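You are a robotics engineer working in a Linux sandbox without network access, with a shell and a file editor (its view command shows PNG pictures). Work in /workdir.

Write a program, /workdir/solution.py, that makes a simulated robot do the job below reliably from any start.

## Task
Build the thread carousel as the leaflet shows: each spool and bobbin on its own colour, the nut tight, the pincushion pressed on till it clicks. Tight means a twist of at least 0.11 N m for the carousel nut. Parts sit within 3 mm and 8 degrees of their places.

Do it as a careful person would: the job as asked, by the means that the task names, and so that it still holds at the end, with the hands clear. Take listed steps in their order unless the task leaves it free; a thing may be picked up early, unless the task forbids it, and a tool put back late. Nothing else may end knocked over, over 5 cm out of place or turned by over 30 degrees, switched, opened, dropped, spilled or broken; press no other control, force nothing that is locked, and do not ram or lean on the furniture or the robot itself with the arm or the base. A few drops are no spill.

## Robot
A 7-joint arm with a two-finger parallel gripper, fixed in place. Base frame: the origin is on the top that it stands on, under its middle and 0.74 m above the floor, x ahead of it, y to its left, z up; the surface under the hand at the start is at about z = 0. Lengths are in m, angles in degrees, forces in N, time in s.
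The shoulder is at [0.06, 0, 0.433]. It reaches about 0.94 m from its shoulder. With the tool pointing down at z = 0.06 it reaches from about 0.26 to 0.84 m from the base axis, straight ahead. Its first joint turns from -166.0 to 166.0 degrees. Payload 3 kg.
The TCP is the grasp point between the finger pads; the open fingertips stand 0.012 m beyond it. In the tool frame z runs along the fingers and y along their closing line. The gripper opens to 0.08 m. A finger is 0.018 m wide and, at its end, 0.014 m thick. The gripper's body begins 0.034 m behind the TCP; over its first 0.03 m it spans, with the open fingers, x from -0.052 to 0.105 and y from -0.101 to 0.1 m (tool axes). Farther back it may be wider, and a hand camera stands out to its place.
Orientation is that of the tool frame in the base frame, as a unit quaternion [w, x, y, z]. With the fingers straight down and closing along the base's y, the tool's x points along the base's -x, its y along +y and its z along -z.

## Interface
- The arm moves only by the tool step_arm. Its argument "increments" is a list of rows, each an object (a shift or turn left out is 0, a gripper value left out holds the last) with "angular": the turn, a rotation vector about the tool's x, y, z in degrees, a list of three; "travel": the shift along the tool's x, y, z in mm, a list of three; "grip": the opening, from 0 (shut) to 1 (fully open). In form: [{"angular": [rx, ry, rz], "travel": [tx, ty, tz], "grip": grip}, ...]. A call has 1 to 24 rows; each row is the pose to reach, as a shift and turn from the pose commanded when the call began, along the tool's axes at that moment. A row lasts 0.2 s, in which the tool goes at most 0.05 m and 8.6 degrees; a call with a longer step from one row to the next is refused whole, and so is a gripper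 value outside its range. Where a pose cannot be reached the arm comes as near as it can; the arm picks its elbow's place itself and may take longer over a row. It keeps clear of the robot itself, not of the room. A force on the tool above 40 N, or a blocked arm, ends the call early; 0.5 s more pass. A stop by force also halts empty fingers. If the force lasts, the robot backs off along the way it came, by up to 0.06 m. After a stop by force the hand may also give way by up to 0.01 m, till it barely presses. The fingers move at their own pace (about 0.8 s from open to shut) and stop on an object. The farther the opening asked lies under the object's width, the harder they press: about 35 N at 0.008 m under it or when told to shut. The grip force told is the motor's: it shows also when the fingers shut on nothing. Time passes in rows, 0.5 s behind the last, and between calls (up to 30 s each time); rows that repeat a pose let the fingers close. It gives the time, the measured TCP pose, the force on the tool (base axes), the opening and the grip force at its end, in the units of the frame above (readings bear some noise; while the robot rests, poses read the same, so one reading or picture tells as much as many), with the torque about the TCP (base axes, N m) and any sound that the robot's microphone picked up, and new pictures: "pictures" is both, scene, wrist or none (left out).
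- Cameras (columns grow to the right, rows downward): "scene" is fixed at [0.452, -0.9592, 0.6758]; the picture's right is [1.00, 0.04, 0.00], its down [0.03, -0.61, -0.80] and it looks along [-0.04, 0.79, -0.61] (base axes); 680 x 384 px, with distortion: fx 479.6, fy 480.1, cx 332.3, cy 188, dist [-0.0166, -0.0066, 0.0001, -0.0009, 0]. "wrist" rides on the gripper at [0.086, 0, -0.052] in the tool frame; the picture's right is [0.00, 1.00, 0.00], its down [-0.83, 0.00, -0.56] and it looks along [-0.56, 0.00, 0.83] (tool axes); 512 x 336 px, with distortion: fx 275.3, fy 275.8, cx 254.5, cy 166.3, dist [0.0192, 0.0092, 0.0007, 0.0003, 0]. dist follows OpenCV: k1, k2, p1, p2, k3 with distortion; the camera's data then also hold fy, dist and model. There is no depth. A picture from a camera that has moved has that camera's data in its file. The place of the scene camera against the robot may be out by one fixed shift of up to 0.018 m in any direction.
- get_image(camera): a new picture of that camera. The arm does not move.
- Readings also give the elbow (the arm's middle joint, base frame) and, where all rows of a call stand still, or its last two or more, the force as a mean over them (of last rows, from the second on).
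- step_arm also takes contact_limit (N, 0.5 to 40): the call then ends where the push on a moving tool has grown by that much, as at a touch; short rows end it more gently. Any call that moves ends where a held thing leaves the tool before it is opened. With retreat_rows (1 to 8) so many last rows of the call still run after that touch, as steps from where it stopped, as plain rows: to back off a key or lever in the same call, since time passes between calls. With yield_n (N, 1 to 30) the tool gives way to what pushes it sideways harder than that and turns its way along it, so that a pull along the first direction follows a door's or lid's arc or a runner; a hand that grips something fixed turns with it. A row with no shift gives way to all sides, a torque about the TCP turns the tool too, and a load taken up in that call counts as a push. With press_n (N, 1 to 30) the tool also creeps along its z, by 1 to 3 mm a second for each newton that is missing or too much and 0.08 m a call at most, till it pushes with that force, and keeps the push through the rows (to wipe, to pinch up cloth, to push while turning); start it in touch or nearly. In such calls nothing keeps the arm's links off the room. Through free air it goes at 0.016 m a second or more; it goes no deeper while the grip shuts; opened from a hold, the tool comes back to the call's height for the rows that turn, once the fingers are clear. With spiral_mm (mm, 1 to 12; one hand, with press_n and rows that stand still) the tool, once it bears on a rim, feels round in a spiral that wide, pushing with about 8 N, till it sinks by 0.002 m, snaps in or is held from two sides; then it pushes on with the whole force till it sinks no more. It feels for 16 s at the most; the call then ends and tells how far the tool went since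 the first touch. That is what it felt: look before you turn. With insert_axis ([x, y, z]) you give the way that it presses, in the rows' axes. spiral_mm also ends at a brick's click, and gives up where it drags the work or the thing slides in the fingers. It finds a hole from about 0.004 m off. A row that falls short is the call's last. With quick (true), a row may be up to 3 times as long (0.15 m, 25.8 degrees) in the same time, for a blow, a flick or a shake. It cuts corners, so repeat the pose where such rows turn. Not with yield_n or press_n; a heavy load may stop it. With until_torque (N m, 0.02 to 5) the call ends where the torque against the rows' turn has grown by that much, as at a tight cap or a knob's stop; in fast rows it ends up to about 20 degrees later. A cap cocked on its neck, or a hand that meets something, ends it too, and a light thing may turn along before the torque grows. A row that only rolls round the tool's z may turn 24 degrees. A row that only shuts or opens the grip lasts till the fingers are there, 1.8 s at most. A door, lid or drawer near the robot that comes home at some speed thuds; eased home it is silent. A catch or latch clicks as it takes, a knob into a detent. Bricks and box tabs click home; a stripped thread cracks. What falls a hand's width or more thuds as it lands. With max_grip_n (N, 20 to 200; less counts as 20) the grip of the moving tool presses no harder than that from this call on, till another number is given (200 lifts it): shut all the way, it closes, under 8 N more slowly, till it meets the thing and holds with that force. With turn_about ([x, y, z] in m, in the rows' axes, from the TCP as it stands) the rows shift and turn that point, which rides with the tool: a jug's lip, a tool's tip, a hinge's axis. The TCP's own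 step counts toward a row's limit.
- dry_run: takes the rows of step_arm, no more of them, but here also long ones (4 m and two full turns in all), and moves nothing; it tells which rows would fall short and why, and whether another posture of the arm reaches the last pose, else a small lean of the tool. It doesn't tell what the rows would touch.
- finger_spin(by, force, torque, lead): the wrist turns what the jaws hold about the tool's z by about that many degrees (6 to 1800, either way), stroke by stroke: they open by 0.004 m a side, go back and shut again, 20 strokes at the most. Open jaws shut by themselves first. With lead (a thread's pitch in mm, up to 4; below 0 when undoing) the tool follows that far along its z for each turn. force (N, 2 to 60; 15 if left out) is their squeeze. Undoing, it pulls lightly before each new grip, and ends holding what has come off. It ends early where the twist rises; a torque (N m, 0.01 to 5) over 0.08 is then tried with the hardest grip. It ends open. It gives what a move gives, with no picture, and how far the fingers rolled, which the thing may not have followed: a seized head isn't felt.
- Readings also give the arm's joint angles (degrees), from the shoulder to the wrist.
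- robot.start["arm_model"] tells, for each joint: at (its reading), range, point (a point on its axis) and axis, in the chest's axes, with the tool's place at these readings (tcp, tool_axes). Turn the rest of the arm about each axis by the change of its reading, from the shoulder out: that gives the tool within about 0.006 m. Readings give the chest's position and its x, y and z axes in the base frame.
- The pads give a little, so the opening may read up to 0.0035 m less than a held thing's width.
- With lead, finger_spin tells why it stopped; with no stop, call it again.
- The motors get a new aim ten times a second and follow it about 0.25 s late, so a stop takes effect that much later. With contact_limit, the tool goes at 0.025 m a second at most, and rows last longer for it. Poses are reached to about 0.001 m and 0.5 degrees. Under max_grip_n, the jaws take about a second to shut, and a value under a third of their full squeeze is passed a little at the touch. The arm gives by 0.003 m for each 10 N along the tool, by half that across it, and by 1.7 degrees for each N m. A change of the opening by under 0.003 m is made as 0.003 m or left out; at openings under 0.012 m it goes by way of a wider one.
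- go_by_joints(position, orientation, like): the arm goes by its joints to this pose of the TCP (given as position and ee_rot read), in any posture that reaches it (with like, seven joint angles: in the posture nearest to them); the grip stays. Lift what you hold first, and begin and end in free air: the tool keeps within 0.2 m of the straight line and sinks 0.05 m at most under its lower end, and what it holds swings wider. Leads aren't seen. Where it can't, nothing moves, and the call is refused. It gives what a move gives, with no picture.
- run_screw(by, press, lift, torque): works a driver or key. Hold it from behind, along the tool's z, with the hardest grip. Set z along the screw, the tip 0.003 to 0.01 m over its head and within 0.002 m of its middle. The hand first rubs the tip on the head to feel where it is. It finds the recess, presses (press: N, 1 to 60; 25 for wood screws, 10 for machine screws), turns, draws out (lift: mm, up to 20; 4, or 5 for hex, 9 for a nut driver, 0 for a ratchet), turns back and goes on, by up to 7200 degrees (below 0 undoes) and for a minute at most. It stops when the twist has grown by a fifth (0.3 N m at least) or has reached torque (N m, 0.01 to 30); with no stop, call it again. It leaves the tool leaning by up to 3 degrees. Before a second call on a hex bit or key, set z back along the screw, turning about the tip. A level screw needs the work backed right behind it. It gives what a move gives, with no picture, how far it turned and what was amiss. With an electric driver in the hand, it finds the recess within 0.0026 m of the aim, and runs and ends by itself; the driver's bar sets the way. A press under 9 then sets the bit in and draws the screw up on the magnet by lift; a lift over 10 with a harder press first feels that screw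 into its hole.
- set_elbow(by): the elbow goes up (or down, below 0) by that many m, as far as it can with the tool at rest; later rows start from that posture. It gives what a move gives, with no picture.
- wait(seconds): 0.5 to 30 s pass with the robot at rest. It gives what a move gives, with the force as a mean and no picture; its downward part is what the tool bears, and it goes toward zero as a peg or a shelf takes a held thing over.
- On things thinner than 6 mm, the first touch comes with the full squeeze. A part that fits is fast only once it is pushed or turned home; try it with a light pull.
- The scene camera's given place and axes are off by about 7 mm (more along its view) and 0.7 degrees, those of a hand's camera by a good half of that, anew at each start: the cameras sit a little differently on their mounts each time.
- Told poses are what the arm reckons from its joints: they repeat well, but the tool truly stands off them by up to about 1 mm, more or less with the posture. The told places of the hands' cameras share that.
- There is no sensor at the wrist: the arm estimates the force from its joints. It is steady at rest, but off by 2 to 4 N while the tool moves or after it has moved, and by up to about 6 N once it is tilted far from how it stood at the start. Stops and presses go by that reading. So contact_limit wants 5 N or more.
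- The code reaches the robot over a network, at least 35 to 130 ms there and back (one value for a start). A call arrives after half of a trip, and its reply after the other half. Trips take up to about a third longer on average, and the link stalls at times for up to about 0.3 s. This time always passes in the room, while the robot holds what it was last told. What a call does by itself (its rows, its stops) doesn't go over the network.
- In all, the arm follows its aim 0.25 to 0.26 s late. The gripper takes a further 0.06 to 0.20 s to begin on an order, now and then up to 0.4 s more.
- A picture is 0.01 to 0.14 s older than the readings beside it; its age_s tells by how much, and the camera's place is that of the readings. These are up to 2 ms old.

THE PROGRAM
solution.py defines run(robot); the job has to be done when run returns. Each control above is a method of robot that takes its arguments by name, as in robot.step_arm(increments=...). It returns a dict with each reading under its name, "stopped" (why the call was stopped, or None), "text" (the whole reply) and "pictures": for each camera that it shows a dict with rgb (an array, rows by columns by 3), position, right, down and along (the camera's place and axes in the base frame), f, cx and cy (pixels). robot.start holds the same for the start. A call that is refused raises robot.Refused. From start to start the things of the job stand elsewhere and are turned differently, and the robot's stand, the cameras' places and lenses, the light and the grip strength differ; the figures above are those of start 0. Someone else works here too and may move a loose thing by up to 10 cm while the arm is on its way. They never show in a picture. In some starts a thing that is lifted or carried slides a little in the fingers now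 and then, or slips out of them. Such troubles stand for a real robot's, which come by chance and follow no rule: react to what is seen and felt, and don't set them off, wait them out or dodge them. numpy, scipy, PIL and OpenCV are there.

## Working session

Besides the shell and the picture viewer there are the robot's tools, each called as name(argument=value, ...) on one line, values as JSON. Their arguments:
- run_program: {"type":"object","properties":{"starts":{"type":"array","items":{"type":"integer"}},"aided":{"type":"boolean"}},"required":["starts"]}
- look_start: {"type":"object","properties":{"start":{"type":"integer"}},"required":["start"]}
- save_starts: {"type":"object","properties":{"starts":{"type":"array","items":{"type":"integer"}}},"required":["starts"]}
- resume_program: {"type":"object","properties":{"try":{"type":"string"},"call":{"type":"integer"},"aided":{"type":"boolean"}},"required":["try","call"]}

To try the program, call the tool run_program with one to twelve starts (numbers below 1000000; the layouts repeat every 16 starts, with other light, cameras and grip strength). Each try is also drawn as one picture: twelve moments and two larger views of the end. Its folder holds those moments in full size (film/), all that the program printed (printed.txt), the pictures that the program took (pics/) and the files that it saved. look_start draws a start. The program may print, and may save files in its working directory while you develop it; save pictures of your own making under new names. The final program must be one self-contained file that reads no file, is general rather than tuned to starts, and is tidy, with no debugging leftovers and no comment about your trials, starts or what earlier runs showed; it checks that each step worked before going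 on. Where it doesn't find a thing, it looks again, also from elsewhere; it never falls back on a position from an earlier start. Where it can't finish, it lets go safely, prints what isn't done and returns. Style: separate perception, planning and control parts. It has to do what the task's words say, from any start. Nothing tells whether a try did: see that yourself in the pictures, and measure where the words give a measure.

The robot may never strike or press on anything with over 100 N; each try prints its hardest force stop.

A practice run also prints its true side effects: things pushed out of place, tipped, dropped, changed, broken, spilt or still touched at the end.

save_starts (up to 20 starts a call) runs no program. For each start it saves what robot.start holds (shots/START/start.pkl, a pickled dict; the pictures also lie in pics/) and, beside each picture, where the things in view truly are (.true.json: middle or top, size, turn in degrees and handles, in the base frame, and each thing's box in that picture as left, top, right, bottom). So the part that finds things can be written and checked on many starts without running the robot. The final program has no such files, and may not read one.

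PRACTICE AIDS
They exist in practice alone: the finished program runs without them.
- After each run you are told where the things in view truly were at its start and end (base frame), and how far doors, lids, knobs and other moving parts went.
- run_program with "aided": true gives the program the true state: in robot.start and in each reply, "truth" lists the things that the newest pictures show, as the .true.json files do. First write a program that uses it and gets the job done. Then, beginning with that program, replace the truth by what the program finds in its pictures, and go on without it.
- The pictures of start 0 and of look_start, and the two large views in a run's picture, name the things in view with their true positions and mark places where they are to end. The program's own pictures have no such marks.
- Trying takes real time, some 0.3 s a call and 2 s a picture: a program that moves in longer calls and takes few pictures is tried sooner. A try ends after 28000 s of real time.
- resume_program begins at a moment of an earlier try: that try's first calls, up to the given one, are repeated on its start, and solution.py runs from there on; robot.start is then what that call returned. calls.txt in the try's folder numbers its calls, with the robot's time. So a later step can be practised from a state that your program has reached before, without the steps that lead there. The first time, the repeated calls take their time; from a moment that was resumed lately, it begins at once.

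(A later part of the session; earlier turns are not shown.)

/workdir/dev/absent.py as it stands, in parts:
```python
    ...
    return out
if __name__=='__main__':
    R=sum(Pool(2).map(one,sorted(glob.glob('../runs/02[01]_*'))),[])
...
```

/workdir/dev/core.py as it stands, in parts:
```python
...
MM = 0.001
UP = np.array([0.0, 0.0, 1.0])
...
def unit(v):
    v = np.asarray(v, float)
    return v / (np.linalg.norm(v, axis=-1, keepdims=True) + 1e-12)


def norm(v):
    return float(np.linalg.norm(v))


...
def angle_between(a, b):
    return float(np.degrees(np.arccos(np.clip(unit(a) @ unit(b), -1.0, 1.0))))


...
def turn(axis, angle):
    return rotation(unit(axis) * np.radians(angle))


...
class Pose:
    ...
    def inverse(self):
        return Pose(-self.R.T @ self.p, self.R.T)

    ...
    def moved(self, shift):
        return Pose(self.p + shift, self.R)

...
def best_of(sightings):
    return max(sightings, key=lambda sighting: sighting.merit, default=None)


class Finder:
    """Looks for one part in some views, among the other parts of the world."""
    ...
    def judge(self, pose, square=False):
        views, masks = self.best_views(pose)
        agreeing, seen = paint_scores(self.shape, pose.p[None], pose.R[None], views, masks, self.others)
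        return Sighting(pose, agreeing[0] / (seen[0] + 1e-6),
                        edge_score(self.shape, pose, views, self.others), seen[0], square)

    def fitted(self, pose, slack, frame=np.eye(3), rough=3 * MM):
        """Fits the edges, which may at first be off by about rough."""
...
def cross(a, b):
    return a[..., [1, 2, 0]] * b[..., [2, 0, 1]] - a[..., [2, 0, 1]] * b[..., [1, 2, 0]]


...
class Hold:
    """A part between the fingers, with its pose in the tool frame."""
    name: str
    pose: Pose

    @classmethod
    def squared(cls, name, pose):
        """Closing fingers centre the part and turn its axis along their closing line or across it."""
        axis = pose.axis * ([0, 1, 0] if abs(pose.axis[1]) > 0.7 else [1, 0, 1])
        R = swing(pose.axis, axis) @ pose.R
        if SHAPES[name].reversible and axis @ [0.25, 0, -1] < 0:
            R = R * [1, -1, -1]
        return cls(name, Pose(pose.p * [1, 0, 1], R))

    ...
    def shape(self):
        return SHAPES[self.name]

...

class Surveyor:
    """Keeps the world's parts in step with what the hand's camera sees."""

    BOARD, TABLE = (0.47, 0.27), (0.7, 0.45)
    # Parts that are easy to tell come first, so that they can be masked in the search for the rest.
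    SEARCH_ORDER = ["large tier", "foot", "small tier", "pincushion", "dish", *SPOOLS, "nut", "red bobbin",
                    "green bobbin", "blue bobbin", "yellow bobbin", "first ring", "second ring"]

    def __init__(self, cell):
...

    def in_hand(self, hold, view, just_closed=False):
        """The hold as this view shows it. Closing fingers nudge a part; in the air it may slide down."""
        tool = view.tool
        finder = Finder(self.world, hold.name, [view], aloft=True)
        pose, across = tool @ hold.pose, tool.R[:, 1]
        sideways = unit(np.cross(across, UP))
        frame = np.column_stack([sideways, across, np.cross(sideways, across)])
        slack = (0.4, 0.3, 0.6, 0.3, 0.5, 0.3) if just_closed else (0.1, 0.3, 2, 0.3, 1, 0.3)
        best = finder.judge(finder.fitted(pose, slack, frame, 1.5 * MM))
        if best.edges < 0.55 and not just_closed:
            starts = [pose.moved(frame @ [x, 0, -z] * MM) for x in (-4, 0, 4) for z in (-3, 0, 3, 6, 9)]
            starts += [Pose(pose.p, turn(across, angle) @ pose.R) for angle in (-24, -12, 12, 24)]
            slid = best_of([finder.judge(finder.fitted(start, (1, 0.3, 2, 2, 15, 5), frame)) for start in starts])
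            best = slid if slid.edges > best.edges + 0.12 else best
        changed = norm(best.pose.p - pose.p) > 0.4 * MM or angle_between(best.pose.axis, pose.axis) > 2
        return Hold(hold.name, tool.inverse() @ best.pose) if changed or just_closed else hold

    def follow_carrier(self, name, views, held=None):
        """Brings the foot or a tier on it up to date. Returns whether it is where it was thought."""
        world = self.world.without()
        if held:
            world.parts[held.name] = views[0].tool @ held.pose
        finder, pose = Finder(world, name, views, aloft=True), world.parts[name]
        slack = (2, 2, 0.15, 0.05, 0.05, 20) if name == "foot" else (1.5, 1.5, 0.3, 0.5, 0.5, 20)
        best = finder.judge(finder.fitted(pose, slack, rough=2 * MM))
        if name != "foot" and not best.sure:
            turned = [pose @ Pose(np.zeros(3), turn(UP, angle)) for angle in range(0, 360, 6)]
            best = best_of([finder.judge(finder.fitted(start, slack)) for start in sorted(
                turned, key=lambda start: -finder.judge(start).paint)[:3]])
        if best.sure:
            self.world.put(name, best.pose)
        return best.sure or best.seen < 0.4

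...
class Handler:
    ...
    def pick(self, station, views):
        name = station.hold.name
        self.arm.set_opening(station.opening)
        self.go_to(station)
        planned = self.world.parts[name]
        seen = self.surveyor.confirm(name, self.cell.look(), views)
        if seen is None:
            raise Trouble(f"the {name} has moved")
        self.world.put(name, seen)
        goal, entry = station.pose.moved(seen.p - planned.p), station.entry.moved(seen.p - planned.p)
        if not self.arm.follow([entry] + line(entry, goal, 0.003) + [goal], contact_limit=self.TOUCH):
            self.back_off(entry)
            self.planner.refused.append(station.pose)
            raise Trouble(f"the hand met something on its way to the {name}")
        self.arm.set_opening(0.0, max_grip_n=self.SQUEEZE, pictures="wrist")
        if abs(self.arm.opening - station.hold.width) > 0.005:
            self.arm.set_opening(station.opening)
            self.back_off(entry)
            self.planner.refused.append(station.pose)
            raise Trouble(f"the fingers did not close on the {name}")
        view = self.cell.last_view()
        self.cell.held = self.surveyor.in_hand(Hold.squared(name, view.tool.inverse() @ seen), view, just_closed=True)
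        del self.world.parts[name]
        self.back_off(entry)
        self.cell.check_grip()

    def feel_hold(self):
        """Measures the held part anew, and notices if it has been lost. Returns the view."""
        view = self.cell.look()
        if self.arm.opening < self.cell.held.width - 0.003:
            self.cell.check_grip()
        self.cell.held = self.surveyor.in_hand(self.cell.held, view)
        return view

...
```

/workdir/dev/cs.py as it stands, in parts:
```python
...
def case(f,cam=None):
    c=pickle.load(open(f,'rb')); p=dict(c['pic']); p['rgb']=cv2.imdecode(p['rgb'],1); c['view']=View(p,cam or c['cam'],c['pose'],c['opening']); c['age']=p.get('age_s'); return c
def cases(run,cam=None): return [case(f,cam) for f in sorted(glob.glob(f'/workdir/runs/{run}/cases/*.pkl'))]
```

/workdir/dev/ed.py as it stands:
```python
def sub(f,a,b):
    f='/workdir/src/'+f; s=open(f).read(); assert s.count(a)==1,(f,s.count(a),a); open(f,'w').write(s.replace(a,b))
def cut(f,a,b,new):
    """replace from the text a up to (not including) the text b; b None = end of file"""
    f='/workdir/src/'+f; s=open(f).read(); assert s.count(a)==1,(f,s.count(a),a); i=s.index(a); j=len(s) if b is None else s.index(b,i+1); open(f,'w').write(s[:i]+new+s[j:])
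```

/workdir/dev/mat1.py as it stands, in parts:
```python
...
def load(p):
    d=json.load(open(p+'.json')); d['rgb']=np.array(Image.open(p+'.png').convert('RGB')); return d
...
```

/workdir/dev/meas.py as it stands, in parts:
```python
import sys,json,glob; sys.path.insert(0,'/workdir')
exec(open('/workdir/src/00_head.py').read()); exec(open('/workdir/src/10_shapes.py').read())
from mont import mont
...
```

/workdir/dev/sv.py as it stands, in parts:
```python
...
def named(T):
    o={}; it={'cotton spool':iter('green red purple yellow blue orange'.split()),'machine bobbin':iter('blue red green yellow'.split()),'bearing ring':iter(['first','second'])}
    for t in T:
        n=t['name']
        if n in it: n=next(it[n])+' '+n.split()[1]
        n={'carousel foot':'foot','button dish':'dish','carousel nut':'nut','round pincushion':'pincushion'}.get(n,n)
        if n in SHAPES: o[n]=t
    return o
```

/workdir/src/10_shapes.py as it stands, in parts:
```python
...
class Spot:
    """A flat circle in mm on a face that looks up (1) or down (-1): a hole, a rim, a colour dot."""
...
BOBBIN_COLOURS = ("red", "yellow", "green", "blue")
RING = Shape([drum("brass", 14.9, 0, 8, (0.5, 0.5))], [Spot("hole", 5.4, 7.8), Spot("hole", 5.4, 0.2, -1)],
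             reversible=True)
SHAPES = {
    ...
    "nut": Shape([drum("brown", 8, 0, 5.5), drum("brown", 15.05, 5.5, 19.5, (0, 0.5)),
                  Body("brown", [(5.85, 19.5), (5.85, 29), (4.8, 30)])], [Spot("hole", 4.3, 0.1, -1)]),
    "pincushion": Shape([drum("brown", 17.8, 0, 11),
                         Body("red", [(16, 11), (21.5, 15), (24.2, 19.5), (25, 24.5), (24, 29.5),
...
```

View /workdir/v/a.png

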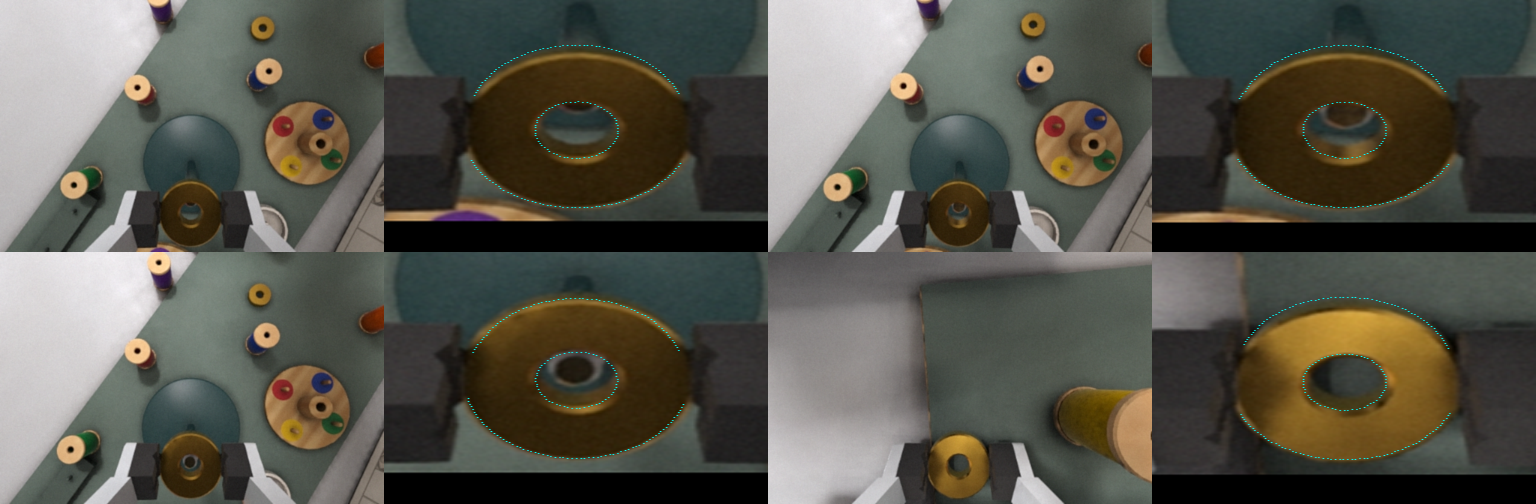

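```bash
cd /workdir/dev; python3 - <<'EOF'
from ed import *
cut('75_survey.py','    def in_hand','    def follow_carrier','''    def just_gripped(self, hold, view):
        """The hold as this view shows it, the closing fingers having nudged the part a little."""
        finder = Finder(self.world, hold.name, [view], aloft=True)
        pose = finder.fitted(view.tool @ hold.pose, (0.4, 0.3, 0.6, 0.3, 0.5, 0.3), pad_axes(view.tool), 1.5 * MM)
        return Hold(hold.name, view.tool.inverse() @ pose, pad_axes(view.tool)[:, 2] @ view.tool.R)

    def in_hand(self, hold, view):
        """The hold as this view shows it. A part may have slid down between the pads, or swung round."""
        finder = Finder(self.world, hold.name, [view], aloft=True)
        pose, axes = view.tool @ hold.pose, pad_axes(view.tool)

        def slid(start, slack=(0.1, 0.3, 2, 0.3, 0.5, 0.3)):
            return finder.judge(finder.fitted(start, slack, axes, 1.5 * MM))

        best = slid(pose)
        if best.edges < 0.6 or best.paint < 0:
            falls = np.arange(-0.006, hold.shape.height + 0.012, 0.003)
            lower = best_of([slid(pose.moved(-fall * axes[:, 2])) for fall in falls])
            best = lower if lower.merit > best.merit + 0.3 else best
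        if best.edges < 0.5 or best.paint < -0.3:
            starts = [pose.moved(-fall * view.tool.R @ hold.up) for fall in np.arange(0.003, 0.02, 0.003)]
            starts += [Pose(pose.p, turn(axes[:, 1], angle) @ pose.R).moved(-fall * axes[:, 2])
                       for angle in (-40, -26, -12, 12, 26, 40) for fall in (0, 0.006)]
            other = best_of([slid(start, (2, 0.3, 2, 2, 15, 5)) for start in starts])
            best = other if other.merit > best.merit + 0.7 else best
        changed = norm(best.pose.p - pose.p) > 0.4 * MM or angle_between(best.pose.axis, pose.axis) > 2
        return replace(hold, pose=view.tool.inverse() @ best.pose) if changed else hold

''')
sub('75_survey.py','''class Surveyor:''','''def pad_axes(tool):
    """Columns: level along the pads, across them, and up along them."""
    across = tool.R[:, 1]
    sideways = unit(np.cross(across, UP))
    return np.column_stack([sideways, across, np.cross(sideways, across)])


class Surveyor:''')
sub('50_grasp.py','''    """A part between the fingers, with its pose in the tool frame."""
    name: str
    pose: Pose
''','''    """A part between the fingers: its pose, and the way up when it was taken, in the tool frame."""
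    name: str
    pose: Pose
    up: np.ndarray = None
''')
sub('80_handle.py','''self.surveyor.in_hand(Hold.squared(name, view.tool.inverse() @ seen), view, just_closed=True)''','''self.surveyor.just_gripped(Hold.squared(name, view.tool.inverse() @ seen), view)''')
EOF
cd ..; ./build.sh; cd dev; cat > ih3.py <<'EOF'
from cs import *
import core,collections
from multiprocessing import Pool
KIND={'ring':'bearing ring','spool':'cotton spool','bobbin':'machine bobbin','dish':'button dish','nut':'carousel nut','pincushion':'round pincushion','foot':'carousel foot'}
def collect(run):
    out=[]; up=None
    for f in sorted(glob.glob(run+'/cases/*.pkl')):
        c=pickle.load(open(f,'rb'))
        if 'feel_hold' not in c['stack']:
            if 'pick' in c['stack']: up=pad_axes(c['pose'])[:,2]@c['pose'].R; first=None
            continue
        if first is None: first=Hold(c['held'].name,c['held'].pose,up)
        out.append((f,first))
    return out
def one(a):
    f,hold=a; c=case(f); v=c['view']; S=Surveyor.__new__(Surveyor); S.world=c['world']; name=hold.name
    T=[np.array(t['centre']) for t in c['truth'] if t['name']==KIND.get(name.split()[-1],name)]
    p0=(v.tool@hold.pose).p; true=min(T,key=lambda t:norm(t-p0)) if T else p0
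    if norm(true-p0)>.03: true=p0
    R=[]; up=pad_axes(v.tool)[:,2]@v.tool.R; t=time.time()
    for d,ang in ((0,0),(.003,0),(.007,0),(.015,0),(0,20)):
        if d>hold.shape.height+.002: d=.005
        h=Hold(name,Pose(hold.pose.p+d*up,turn([0,1,0],ang)@hold.pose.R),hold.up); r=S.in_hand(h,v); e=(v.tool@r.pose).p-true
        R.append([1e3*norm(e[:2]),1e3*abs(e[2]),angle_between(r.pose.axis,hold.pose.axis)])
        if not d and not ang: s=Finder(S.world,name,[v],aloft=True).judge(v.tool@r.pose)
    return f[8:].replace('/cases/',':')[:-4],name,np.array(R),s.edges,s.paint,time.time()-t
if __name__=='__main__':
    A=sum([collect(r) for r in sorted(glob.glob('../runs/02[18]_*'))],[])
    if len(sys.argv)>1: A=[a for a in A if a[1].name.split()[-1] in sys.argv[1:]]
    R=Pool(2).map(one,A[::2]+[a for a in A[1::2] if '1054/cases/005' in a[0] or '1071/cases/01' in a[0]],chunksize=4)
    for k in sorted({r[1].split()[-1] for r in R}):
        G=[r for r in R if r[1].split()[-1]==k]; E=np.array([r[2] for r in G]); bad=(E[...,0]>2)|(E[...,1]>2.5)|(E[...,2]>5)
        print(k,len(G),'e %.2f/%.2f'%(np.median([r[3] for r in G]),min(r[3] for r in G)),'err',E[:,0].mean(0).round(2),'bad',bad.sum(0),'t%.1f'%np.mean([r[5] for r in G]),[(r[0],r[2][0].round(1).tolist()) for r,b in zip(G,bad) if b[0]][:4])
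EOF
export OMP_NUM_THREADS=1 OPENBLAS_NUM_THREADS=1; time python3 ih3.py
python3 - <<'EOF'
from ed import *
sub('10_shapes.py','''[Spot("hole", 5.4, 7.8), Spot("hole", 5.4, 0.2, -1)],
             reversible=True)''','''
             [Spot("hole", 5.4, 7.8), Spot("hole", 5.4, 0.2, -1), Spot("rim", 14.5, 8), Spot("rim", 14.5, 0, -1)],
             reversible=True)''')
sub('10_shapes.py','''[Spot("hole", 4.3, 0.1, -1)]),''','''
                 [Spot("hole", 4.3, 0.1, -1), Spot("rim", 14.7, 19.5)]),''')
EOF
sed -i 's/ *$//' ../src/10_shapes.py; ../build.sh; python3 ih3.py ring nut
```

```text
bobbin 45 e 0.64/0.45 err [0.73 0.42 0.02] bad [ 0  0  1  0 15] t0.9 []
dish 10 e 0.82/0.74 err [0.69 0.38 0.05] bad [0 0 0 0 4] t1.5 []
nut 25 e 0.56/0.50 err [0. 0. 0.] bad [0 0 0 0 4] t1.3 []
pincushion 13 e 0.56/0.49 err [0. 0. 0.] bad [0 0 0 0 8] t2.0 []
ring 22 e 0.68/0.53 err [0.63 0.48 0.01] bad [0 0 0 0 4] t0.6 []
spool 69 e 0.76/0.47 err [0.65 1.28 0.06] bad [ 1 19 13  1 29] t1.6 [('028_start1071:0179', [0.6, 52.0, 0.1])]
tier 21 e 0.84/0.66 err [0.62 0.72 0.03] bad [0 0 0 0 0] t4.4 []
nut 25 e 0.54/0.47 err [0.01 0.09 0.  ] bad [0 0 0 0 6] t1.7 []
ring 22 e 0.69/0.56 err [0.66 0.43 0.04] bad [0 1 0 0 2] t0.7 []
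real	2m46.459s
user	5m24.531s
sys	0m0.728s
```

```bash
cd /workdir/dev; python3 - <<'EOF'
from ed import *
cut('75_survey.py','        best = slid(pose)\n','        changed =','''        best = slid(pose)
        falls = np.arange(-0.006, min(hold.shape.height, 0.03) + 0.012, 0.003)
        lower = best_of([slid(pose.moved(-fall * axes[:, 2])) for fall in falls])
        best = lower if lower.merit > best.merit + 0.15 else best
        if best.edges < 0.72:
            starts = [pose.moved(-fall * view.tool.R @ hold.up) for fall in np.arange(0.003, 0.02, 0.004)]
            starts += [Pose(best.pose.p, turn(axes[:, 1], angle) @ pose.R) for angle in range(-36, 37, 12)]
            other = best_of([slid(start, (2, 0.3, 2, 2, 15, 5)) for start in starts])
            best = other if other.merit > best.merit + 0.5 else best
''')
sub('10_shapes.py','''
                 [Spot("hole", 4.3, 0.1, -1), Spot("rim", 14.7, 19.5)]),''',''' [Spot("hole", 4.3, 0.1, -1)]),''')
EOF
../build.sh; export OMP_NUM_THREADS=1 OPENBLAS_NUM_THREADS=1; sed -i 's/((0,0),(.003,0),(.007,0),(.015,0),(0,20))/((0,0),(.004,0),(0,15))/; s/A\[::2\]+.*,chunksize/A,chunksize/' ih3.py; time python3 ih3.py
```

```text
bobbin 88 e 0.65/0.51 err [0.72 0.42 0.1 ] bad [ 2  1 31] t1.0 [('028_start1033:0396', [2.1, 0.1, 2.8]), ('028_start1033:0398', [2.1, 0.4, 2.8])]
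dish 20 e 0.81/0.71 err [0.73 0.44 0.05] bad [ 0  0 20] t1.0 []
foot 1 e 0.79/0.79 err [0.4  0.17 0.  ] bad [0 0 0] t1.4 []
nut 50 e 0.57/0.50 err [0.01 0.07 0.01] bad [0 0 1] t1.3 []
pincushion 27 e 0.57/0.37 err [0.01 0.06 0.01] bad [ 0  1 21] t1.6 []
ring 42 e 0.70/0.57 err [0.68 0.48 0.05] bad [ 0  0 20] t0.7 []
spool 130 e 0.76/0.33 err [0.68 0.84 0.04] bad [ 1  1 61] t1.2 [('028_start1071:0179', [0.5, 40.4, 0.1])]
tier 40 e 0.84/0.66 err [0.65 0.68 0.03] bad [0 0 1] t2.9 []
real	4m19.200s
user	8m30.670s
sys	0m0.942s
```

```bash
cd /workdir; ls; ls src dev; wc -l src/*.py; cat build.sh; cat dev/stub.py
```

```text
build.sh
data
dev
mont.py
pics
runs
shots
solution.py
src
src_0840
src_1000
start0
v
dev:
__pycache__
absent.py
base.py
brief.sh
bundle.py
col.py
core.py
cs.py
det.py
dv.py
ed.py
first.py
hook.py
ih.py
ih2.py
ih3.py
leaf.py
leaf2.py
leaf3.py
links.py
m1.py
m2.py
m3.py
m4.py
m5.py
m6.py
m7.py
m8.py
marg.py
mat1.py
mats.py
meas.py
mont.py
mount0.pkl
mover.py
nutfit.py
one.py
plan.py
plate.py
plate2.py
rep.py
scene.pkl
show.py
show2.py
stats.py
stub.py
sv.py
t1.py
why.py

src:
00_head.py
10_shapes.py
20_view.py
25_fit.py
30_board.py
35_find.py
40_kin.py
45_world.py
50_grasp.py
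60_ctrl.py
70_cell.py
75_survey.py
80_handle.py
90_job.py
   113 src/00_head.py
   197 src/10_shapes.py
    83 src/20_view.py
   146 src/25_fit.py
    88 src/30_board.py
   287 src/35_find.py
   102 src/40_kin.py
   308 src/45_world.py
   320 src/50_grasp.py
   106 src/60_ctrl.py
   164 src/70_cell.py
   198 src/75_survey.py
   199 src/80_handle.py
   120 src/90_job.py
  2431 total
#!/bin/bash
cd /workdir; cat src/*.py | cat -s | python3 -c "
import sys,re
s=sys.stdin.read()
s=re.sub(r'\n+(?=(# ====+\n# \w|class |def |@dataclass))', '\n\n\n', s)
s=re.sub(r'(@\w+)\n+(?=class|def)', r'\1\n', s)
open('/workdir/dev/core.py','w').write(s.rstrip()+'\n')"
import sys; sys.path.insert(0,'/workdir/dev')
from hook import run
```

```bash
cd /workdir; cat src/00_head.py src/10_shapes.py src/20_view.py
```

```text
"""Builds the thread carousel shown on the leaflet.

Perception fits solid models of the parts to the wrist camera's pictures.
Planning chooses grasps and hand poses that the arm reaches and that keep
clear of everything seen. Control moves the arm and feels for contact. The
job at the end of the file takes the leaflet's steps in order and checks each.

Lengths are in metres and angles in degrees unless a name says otherwise.
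"""
from contextlib import suppress
from copy import copy
from dataclasses import dataclass, field, replace
from functools import lru_cache
from itertools import product

import cv2
import numpy as np
from scipy.linalg import block_diag
from scipy.sparse.csgraph import dijkstra
from scipy.spatial.transform import Rotation

MM = 0.001
UP = np.array([0.0, 0.0, 1.0])


# =============================================================================
# Geometry
# =============================================================================

def unit(v):
    v = np.asarray(v, float)
    return v / (np.linalg.norm(v, axis=-1, keepdims=True) + 1e-12)


def norm(v):
    return float(np.linalg.norm(v))


def wrap(angle):
    return (angle + 180.0) % 360.0 - 180.0


def heading(v):
    return float(np.degrees(np.arctan2(v[1], v[0])))


def level(angle):
    """The horizontal unit vector with this heading."""
    return np.array([np.cos(np.radians(angle)), np.sin(np.radians(angle)), 0.0])


def angle_between(a, b):
    return float(np.degrees(np.arccos(np.clip(unit(a) @ unit(b), -1.0, 1.0))))


def rotation(vector):
    """The matrix of a rotation vector in radians."""
    return cv2.Rodrigues(np.asarray(vector, float))[0]


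def rotation_vector(matrix):
    return Rotation.from_matrix(matrix).as_rotvec()


def turn(axis, angle):
    return rotation(unit(axis) * np.radians(angle))


def swing(a, b):
    """The smallest rotation that takes direction a to direction b."""
    axis = np.cross(a, b)
    if norm(axis) < 1e-9:
        axis = np.cross(a, [0.6, 0.8, 0.0] if abs(a[2]) > 0.5 else UP)
    return turn(axis, angle_between(a, b))


@dataclass
class Pose:
    p: np.ndarray
    R: np.ndarray = field(default_factory=lambda: np.eye(3))

    def __matmul__(self, other):
        return Pose(self.p + self.R @ other.p, self.R @ other.R)

    @property
    def axis(self):
        return self.R[:, 2]

    def inverse(self):
        return Pose(-self.R.T @ self.p, self.R.T)

    def world(self, points):
        return np.asarray(points) @ self.R.T + self.p

    def local(self, points):
        return (np.asarray(points) - self.p) @ self.R

    def moved(self, shift):
        return Pose(self.p + shift, self.R)

    def toward(self, other, share):
        way = rotation_vector(self.R.T @ other.R)
        return Pose(self.p + share * (other.p - self.p), self.R @ rotation(share * way))


def tool_axes(yaw, pitch=0.0, roll=0.0):
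    """Fingers down, the camera looking along yaw; a positive pitch lifts the camera's side."""
    return (turn(UP, yaw) @ np.diag([-1.0, 1.0, -1.0])
            @ turn([0, 1, 0], pitch) @ turn([1, 0, 0], roll))



YAWS = np.array([turn(UP, angle) for angle in range(0, 360, 10)])

# =============================================================================
# The parts
# =============================================================================

class Body:
    """A convex solid of revolution: circles (radius, height) in mm about a vertical axis."""

    def __init__(self, material, circles, at=(0.0, 0.0), weight=1.0):
        self.material, self.weight = material, weight
        self.circles = np.array(circles, float) * MM
        self.at = np.array(at, float) * MM


class Spot:
    """A flat circle in mm on a face that looks up (1) or down (-1): a hole, a rim, a colour dot."""

    def __init__(self, material, radius, height, facing=1, at=(0.0, 0.0), weight=1.0):
        self.material, self.facing, self.weight = material, facing, weight
        self.radius, self.height = radius * MM, height * MM
        self.at = np.array(at, float) * MM


class Shape:
    """A part's model. Heights are given from its underside; its frame sits at half height."""

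    def __init__(self, bodies, spots=(), reversible=False):
        self.bodies, self.spots, self.reversible = bodies, list(spots), reversible
        self.height = max(b.circles[:, 1].max() for b in bodies)
        self.radius = max(b.circles[:, 0].max() for b in bodies)
        self.reach = np.hypot(self.radius, self.height / 2)
        self.pegs = {}
        inner, outer = [], []
        for body in bodies:
            body.circles[:, 1] -= self.height / 2
            body.points = np.vstack([circle(body.at, r, z) for r, z in body.circles])
            for (r0, z0), (r1, z1) in zip(body.circles[:-1], body.circles[1:]):
                inner.append([*body.at, min(r0, r1), z0, z1])
            outer.append([*body.at, body.circles[:, 0].max(), *body.circles[[0, -1], 1]])
        for spot in self.spots:
            spot.height -= self.height / 2
            spot.points = circle(spot.at, spot.radius, spot.height)
        # Rows of (x, y, radius, bottom, top): drums that lie inside the part, and that enclose it.
        self.inner, self.outer = np.array(inner), np.array(outer)
        self.points = np.vstack([b.points for b in bodies])
        self.skin = Skin(self)

    def extent(self, cosine):
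        """How far the part reaches from its middle in a direction with this cosine to its axis."""
        return abs(cosine) * self.height / 2 + max(1 - cosine ** 2, 0) ** 0.5 * self.radius


class Skin:
    """Points spread over a shape's surface, each with its material and its area along its normal."""

    def __init__(self, shape):
        spacing = np.sqrt(shape.radius * (shape.radius + shape.height) / 40)
        points, areas, materials = [], [], []
        for body in shape.bodies:
            profile = np.vstack([[0, body.circles[0, 1]], body.circles, [0, body.circles[-1, 1]]])
            for start, end in zip(profile[:-1], profile[1:]):
                count = int(np.ceil(norm(end - start) / spacing))
                wide, rise = (end - start) / count
                for r, z in start + np.outer(np.arange(count) + 0.5, [wide, rise]):
                    n = int(2 * np.pi * r / spacing) + 3
                    ring = circle((0, 0), 1.0, 0.0, n) @ turn(UP, 137.0 * len(points))
                    points.append(r * ring + [*body.at, z])
                    areas.append((rise * ring - wide * UP) * 2 * np.pi * r / n)
                    materials += [body.material] * n
        points, areas, materials = np.vstack(points), np.vstack(areas), np.array(materials, object)
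        for spot in shape.spots:
            if spot.material != "rim":
                materials[(np.linalg.norm(points[:, :2] - spot.at, axis=1) < spot.radius)
                          & (np.abs(points[:, 2] - spot.height) < 1.5 * MM)] = spot.material
        probes = points + 0.3 * MM * unit(areas)
        buried = ((np.linalg.norm(probes[:, None, :2] - shape.inner[:, :2], axis=2) < shape.inner[:, 2])
                  & (probes[:, 2:] > shape.inner[:, 3]) & (probes[:, 2:] < shape.inner[:, 4])).any(1)
        keep = ~buried & (materials != "hole")
        self.points, self.areas, self.materials = points[keep], areas[keep], materials[keep]


def circle(at, radius, height, count=48):
    a = np.linspace(0, 2 * np.pi, count, endpoint=False)
    radius = radius * (1 + (np.pi / count) ** 2 / 3)
    return np.column_stack([at[0] + radius * np.cos(a), at[1] + radius * np.sin(a),
                            np.full(count, height)])


def drum(material, radius, low, high, bevels=(0, 0), **options):
    """A cylinder whose lower and upper edges may be broken."""
    below, above = bevels
    circles = [(radius - below, low), (radius, low + below), (radius, high - above), (radius - above, high)]
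    return Body(material, list(dict.fromkeys(circles)), **options)


def spool_shape(colour):
    return Shape([drum("wood", 14.5, 0, 3.7, (0.9, 0)), drum(colour, 13.4, 3.7, 38.3),
                  drum("wood", 14.5, 38.3, 42, (0, 0.9))],
                 [Spot("hole", 3.3, 41.6), Spot("hole", 3.3, 0.4, -1)], reversible=True)


def bobbin_shape(colour):
    return Shape([drum(colour, 10.25, 0, 1, (0.3, 0)), drum(colour, 9.4, 1, 10.7, weight=0.3),
                  drum(colour, 10.25, 10.7, 11.7, (0, 0.3))],
                 [Spot("hole", 2.8, 11.5), Spot("hole", 2.8, 0.2, -1)], reversible=True)


def tier_shape(radius, height, colours, peg_circle, dot, peg, peg_top):
    plate = 8
    bodies = [drum("wood", radius, 0, plate, (0.5, 0.7)),
              drum("wood", 12.85, plate, height, (0, 0.5), weight=0.5)]
    spots = [Spot("hole", 5.3, height - 0.5, weight=0.5)]
    places = [peg_circle * level(360.0 * k / len(colours))[:2] for k in range(len(colours))]
    for colour, at in zip(colours, places):
        bodies.append(Body("wood", [(peg, plate), (peg, peg_top - 2), (peg - 1, peg_top)], at, 0.5))
        spots.append(Spot(colour, dot, plate, at=at))
    shape = Shape(bodies, spots)
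    shape.pegs = {c: np.array([*at, plate - height / 2]) * MM for c, at in zip(colours, places)}
    shape.peg_length = (peg_top - plate) * MM
    return shape


SPOOL_COLOURS = ("red", "orange", "yellow", "green", "blue", "purple")
BOBBIN_COLOURS = ("red", "yellow", "green", "blue")
RING = Shape([drum("brass", 14.9, 0, 8, (0.5, 0.5))],
             [Spot("hole", 5.4, 7.8), Spot("hole", 5.4, 0.2, -1), Spot("rim", 14.5, 8), Spot("rim", 14.5, 0, -1)],
             reversible=True)
SHAPES = {
    "foot": Shape([Body("teal", [(61.5, 0), (62, 0.5), (62, 7), (60, 9.5), (12, 16)]),
                   drum("steel", 4.9, 16, 138), Body("steel", [(3.95, 138), (3.95, 152), (3, 154)])]),
    "first ring": RING,
    "second ring": RING,
    "large tier": tier_shape(76, 62, SPOOL_COLOURS, 55, 17.75, 3.0, 34),
    "small tier": tier_shape(52, 36, BOBBIN_COLOURS, 36, 13.25, 2.55, 18),
    "dish": Shape([drum("white", 28, 0, 12, (0.6, 0.6))],
                  [Spot("rim", 24.8, 11.6), Spot("rim", 8.85, 11.5), Spot("hole", 5.0, 11.5)]),
    "nut": Shape([drum("brown", 8, 0, 5.5), drum("brown", 15.05, 5.5, 19.5, (0, 0.5)),
                  Body("brown", [(5.85, 19.5), (5.85, 29), (4.8, 30)])], [Spot("hole", 4.3, 0.1, -1)]),
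    "pincushion": Shape([drum("brown", 17.8, 0, 11),
                         Body("red", [(16, 11), (21.5, 15), (24.2, 19.5), (25, 24.5), (24, 29.5),
                                      (21, 34.5), (15.5, 38.3), (8, 40), (3, 40.3)])],
                        [Spot("green", 4.8, 40.3)]),
    **{f"{colour} spool": spool_shape(colour) for colour in SPOOL_COLOURS},
    **{f"{colour} bobbin": bobbin_shape(colour) for colour in BOBBIN_COLOURS},
}

# The leaflet's steps, what each part goes onto, and the heights on the post above the foot's sole.
SPOOLS = [f"{colour} spool" for colour in SPOOL_COLOURS]
BOBBINS = [f"{colour} bobbin" for colour in BOBBIN_COLOURS]
ORDER = ["foot", "first ring", "large tier", *SPOOLS, "second ring", "small tier", *BOBBINS,
         "dish", "nut", "pincushion"]
CARRIERS = {name: "large tier" if name in SPOOLS else "small tier" if name in BOBBINS else "foot"
            for name in ORDER}
FASTENED = ("nut", "pincushion")
KNOB_TOP = 19.5 * MM
STACK = {"first ring": 16 * MM, "large tier": 24 * MM, "second ring": 86 * MM, "small tier": 94 * MM,
         "dish": 130 * MM, "nut": 142.8 * MM, "pincushion": 143.2 * MM + KNOB_TOP}
# The faces of the carousel that a fallen part may lie on, above each one's own underside.
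DECKS = {"foot": 12 * MM, "large tier": 8 * MM, "small tier": 8 * MM, "dish": 6 * MM}

# The work board and what stands round it, as boxes (x0, x1, y0, y1, z0, z1) in mm.
# The mat's frame lies on the table under its middle, with y toward the leaflet.
MAT = np.array([-350, 350, -150, 150, 0, 8]) * MM
RACK = np.array([98, 322, -121, -87, 8, 18]) * MM
RACK_PINS = [np.array([x - 2, x + 2, -107, -103, 18, 27]) * MM for x in (132, 188, 244, 298)]
WALL = np.array([-1500, 1500, 420, 900, 0, 2000]) * MM
# The leaflet's frame: x along its lower edge, y up the sheet, z out of its face.
LEAFLET = np.array([-210, 210, 0, 303, -6, 0]) * MM
# Its darkest drawings, as discs (x, y, radius) in mm.
DRAWINGS = [(-151, 52, 8), (-51, 50, 12), (50, 79, 8), (50, 35, 23), (150, 47, 35), (-110, 88, 6),
            (-13, 88, 6), (-171, 112, 10), (-133, 112, 10), (-51, 132, 21), (50, 123, 18),
            (-151, 207, 15), (-51, 205, 20), (50, 220, 22), (150, 220, 24)]
LEAFLET_LEAN = 61.5
LEAFLET_PLACE = np.array([-15, 203, 2]) * MM

# The robot: its plate and trunk in the base frame, the hand in the tool frame.
ROBOT_BODY = np.array([[-200, 146, -132, 216, 67, 101], [-110, 145, -95, 95, 100, 520],
                       [-115, 115, -115, 115, 0, 67]]) * MM
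HAND = np.array([[-25, 25, -101, 101, -50, -34], [-32, 32, -104, 104, -105, -50],
                 [-52, -32, -20, 20, -88, -46], [32, 85, -7, 7, -102, -64],
                 [-36, 36, -104, -40, -150, -105], [-15, 15, 40, 104, -125, -105]]) * MM
FINGER = np.array([[-9, 9, 0, 14, -9, 12], [-10.5, 10.5, 3, 22, -22, -9],
                   [-10.5, 10.5, 0, 28, -34, -22]]) * MM
CAMERA = Pose(np.array([86.3, 0, -52]) * MM,
              np.array([[0, -0.8264, -0.5631], [1, 0, 0], [0, -0.5631, 0.8264]]))
CAMERA_CASE = np.array([-16, 16, -14, 14, -27, 0]) * MM
FULL_OPENING = 0.08


def finger_boxes(opening):
    right = FINGER + np.array([0, 0, 1, 1, 0, 0]) * opening / 2
    return np.vstack([right, right[:, [0, 1, 3, 2, 4, 5]] * [1, 1, -1, -1, 1, 1]])


def corners(box):
    return np.array([[x, y, z] for x in box[:2] for y in box[2:4] for z in box[4:]])


# =============================================================================
# Perception: pictures
# =============================================================================

class Camera:
    """What is learnt about one camera: how it truly sits on its mount, and what it sees as white."""

    def __init__(self):
        self.mount = Pose(np.zeros(3))
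        self.white = np.ones(3, np.float32)


class View:
    """One picture with its geometry. For the hand's camera, the tool's pose and opening are given."""

    def __init__(self, picture, camera, tool=None, opening=None):
        self.camera, self.tool = camera, tool
        self.rgb = np.asarray(picture["rgb"])
        self.size = np.array(self.rgb.shape[1::-1])
        u, _, vt = np.linalg.svd(np.column_stack([picture[k] for k in ("right", "down", "along")]))
        self.told = tool @ CAMERA if tool else Pose(np.array(picture["position"], float), u @ vt)
        self.f = np.array([picture["f"], picture.get("fy", picture["f"])])
        self.centre = np.array([picture["cx"], picture["cy"]])
        self.dist = np.array(picture.get("dist", np.zeros(5)), float)
        self.smooth = cv2.GaussianBlur(self.rgb.astype(np.float32) / 255, (0, 0), 0.6)
        self.cache = {}
        self.open = np.zeros(self.rgb.shape[:2], np.uint8)
        self.open[2:-2, 2:-2] = 1
        if tool:
            for box in finger_boxes(opening):
                outward = [0, 0, 0, 2 * MM, 0, 0] if box[3] > 0 else [0, 0, -2 * MM, 0, 0, 0]
                self.fill(self.open, self.tool.world(corners(box + outward)), 0)

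    @property
    def pose(self):
        return self.told @ self.camera.mount

    def project(self, points):
        q = self.pose.local(points)
        xy = q[..., :2] / np.maximum(q[..., 2:], 1e-3)
        x, y = xy[..., 0], xy[..., 1]
        r2 = np.minimum(x * x + y * y, 3.0)
        k1, k2, p1, p2, k3 = self.dist
        bend = np.stack([2 * p1 * x * y + p2 * (r2 + 2 * x * x),
                         2 * p2 * x * y + p1 * (r2 + 2 * y * y)], -1)
        radial = 1 + r2 * (k1 + r2 * (k2 + r2 * k3))
        return np.clip((xy * radial[..., None] + bend) * self.f + self.centre, -1e4, 1e4)

    def rays(self, pixels):
        xy = cv2.undistortPoints(((np.reshape(pixels, (-1, 1, 2)) - self.centre) / self.f),
                                 np.eye(3), self.dist)[:, 0]
        return unit(np.column_stack([xy, np.ones(len(xy))])) @ self.pose.R.T

    def at_height(self, pixels, z):
        """Where the pixels' rays come down to this height."""
        rays, eye = self.rays(pixels), self.pose.p
        return eye + rays * (z - eye[2]) / np.minimum(rays[:, 2:], -0.05)

    def fill(self, mask, points, value):
        """Paints the outline of a convex thing."""
        points = points[self.pose.local(points)[:, 2] > 0.01]
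        if len(points) > 2:
            hull = cv2.convexHull(self.project(points).astype(np.float32))
            cv2.fillConvexPoly(mask, np.int32(hull * 16), value, cv2.LINE_8, 4)

    def shows(self, pixels):
        at = np.clip(np.rint(pixels).astype(int), 0, self.size - 1)
        return self.open[at[..., 1], at[..., 0]] > 0

    def sample(self, image, pixels):
        pixels = np.asarray(pixels, np.float32)
        flat = pixels.reshape(-1, pixels.shape[-2], 2)
        values = cv2.remap(image, flat, None, cv2.INTER_LINEAR, borderMode=cv2.BORDER_REPLICATE)
        return values.reshape(pixels.shape[:-1] + image.shape[2:])

    def channels(self):
        """Lightness and two colour differences, in which edges are measured."""
        if "channels" not in self.cache:
            mix = np.array([[1 / 3, 1 / 3, 1 / 3], [1, -1, 0], [0.5, 0.5, -1]], np.float32)
            self.cache["channels"] = self.smooth @ mix.T
        return self.cache["channels"]
```

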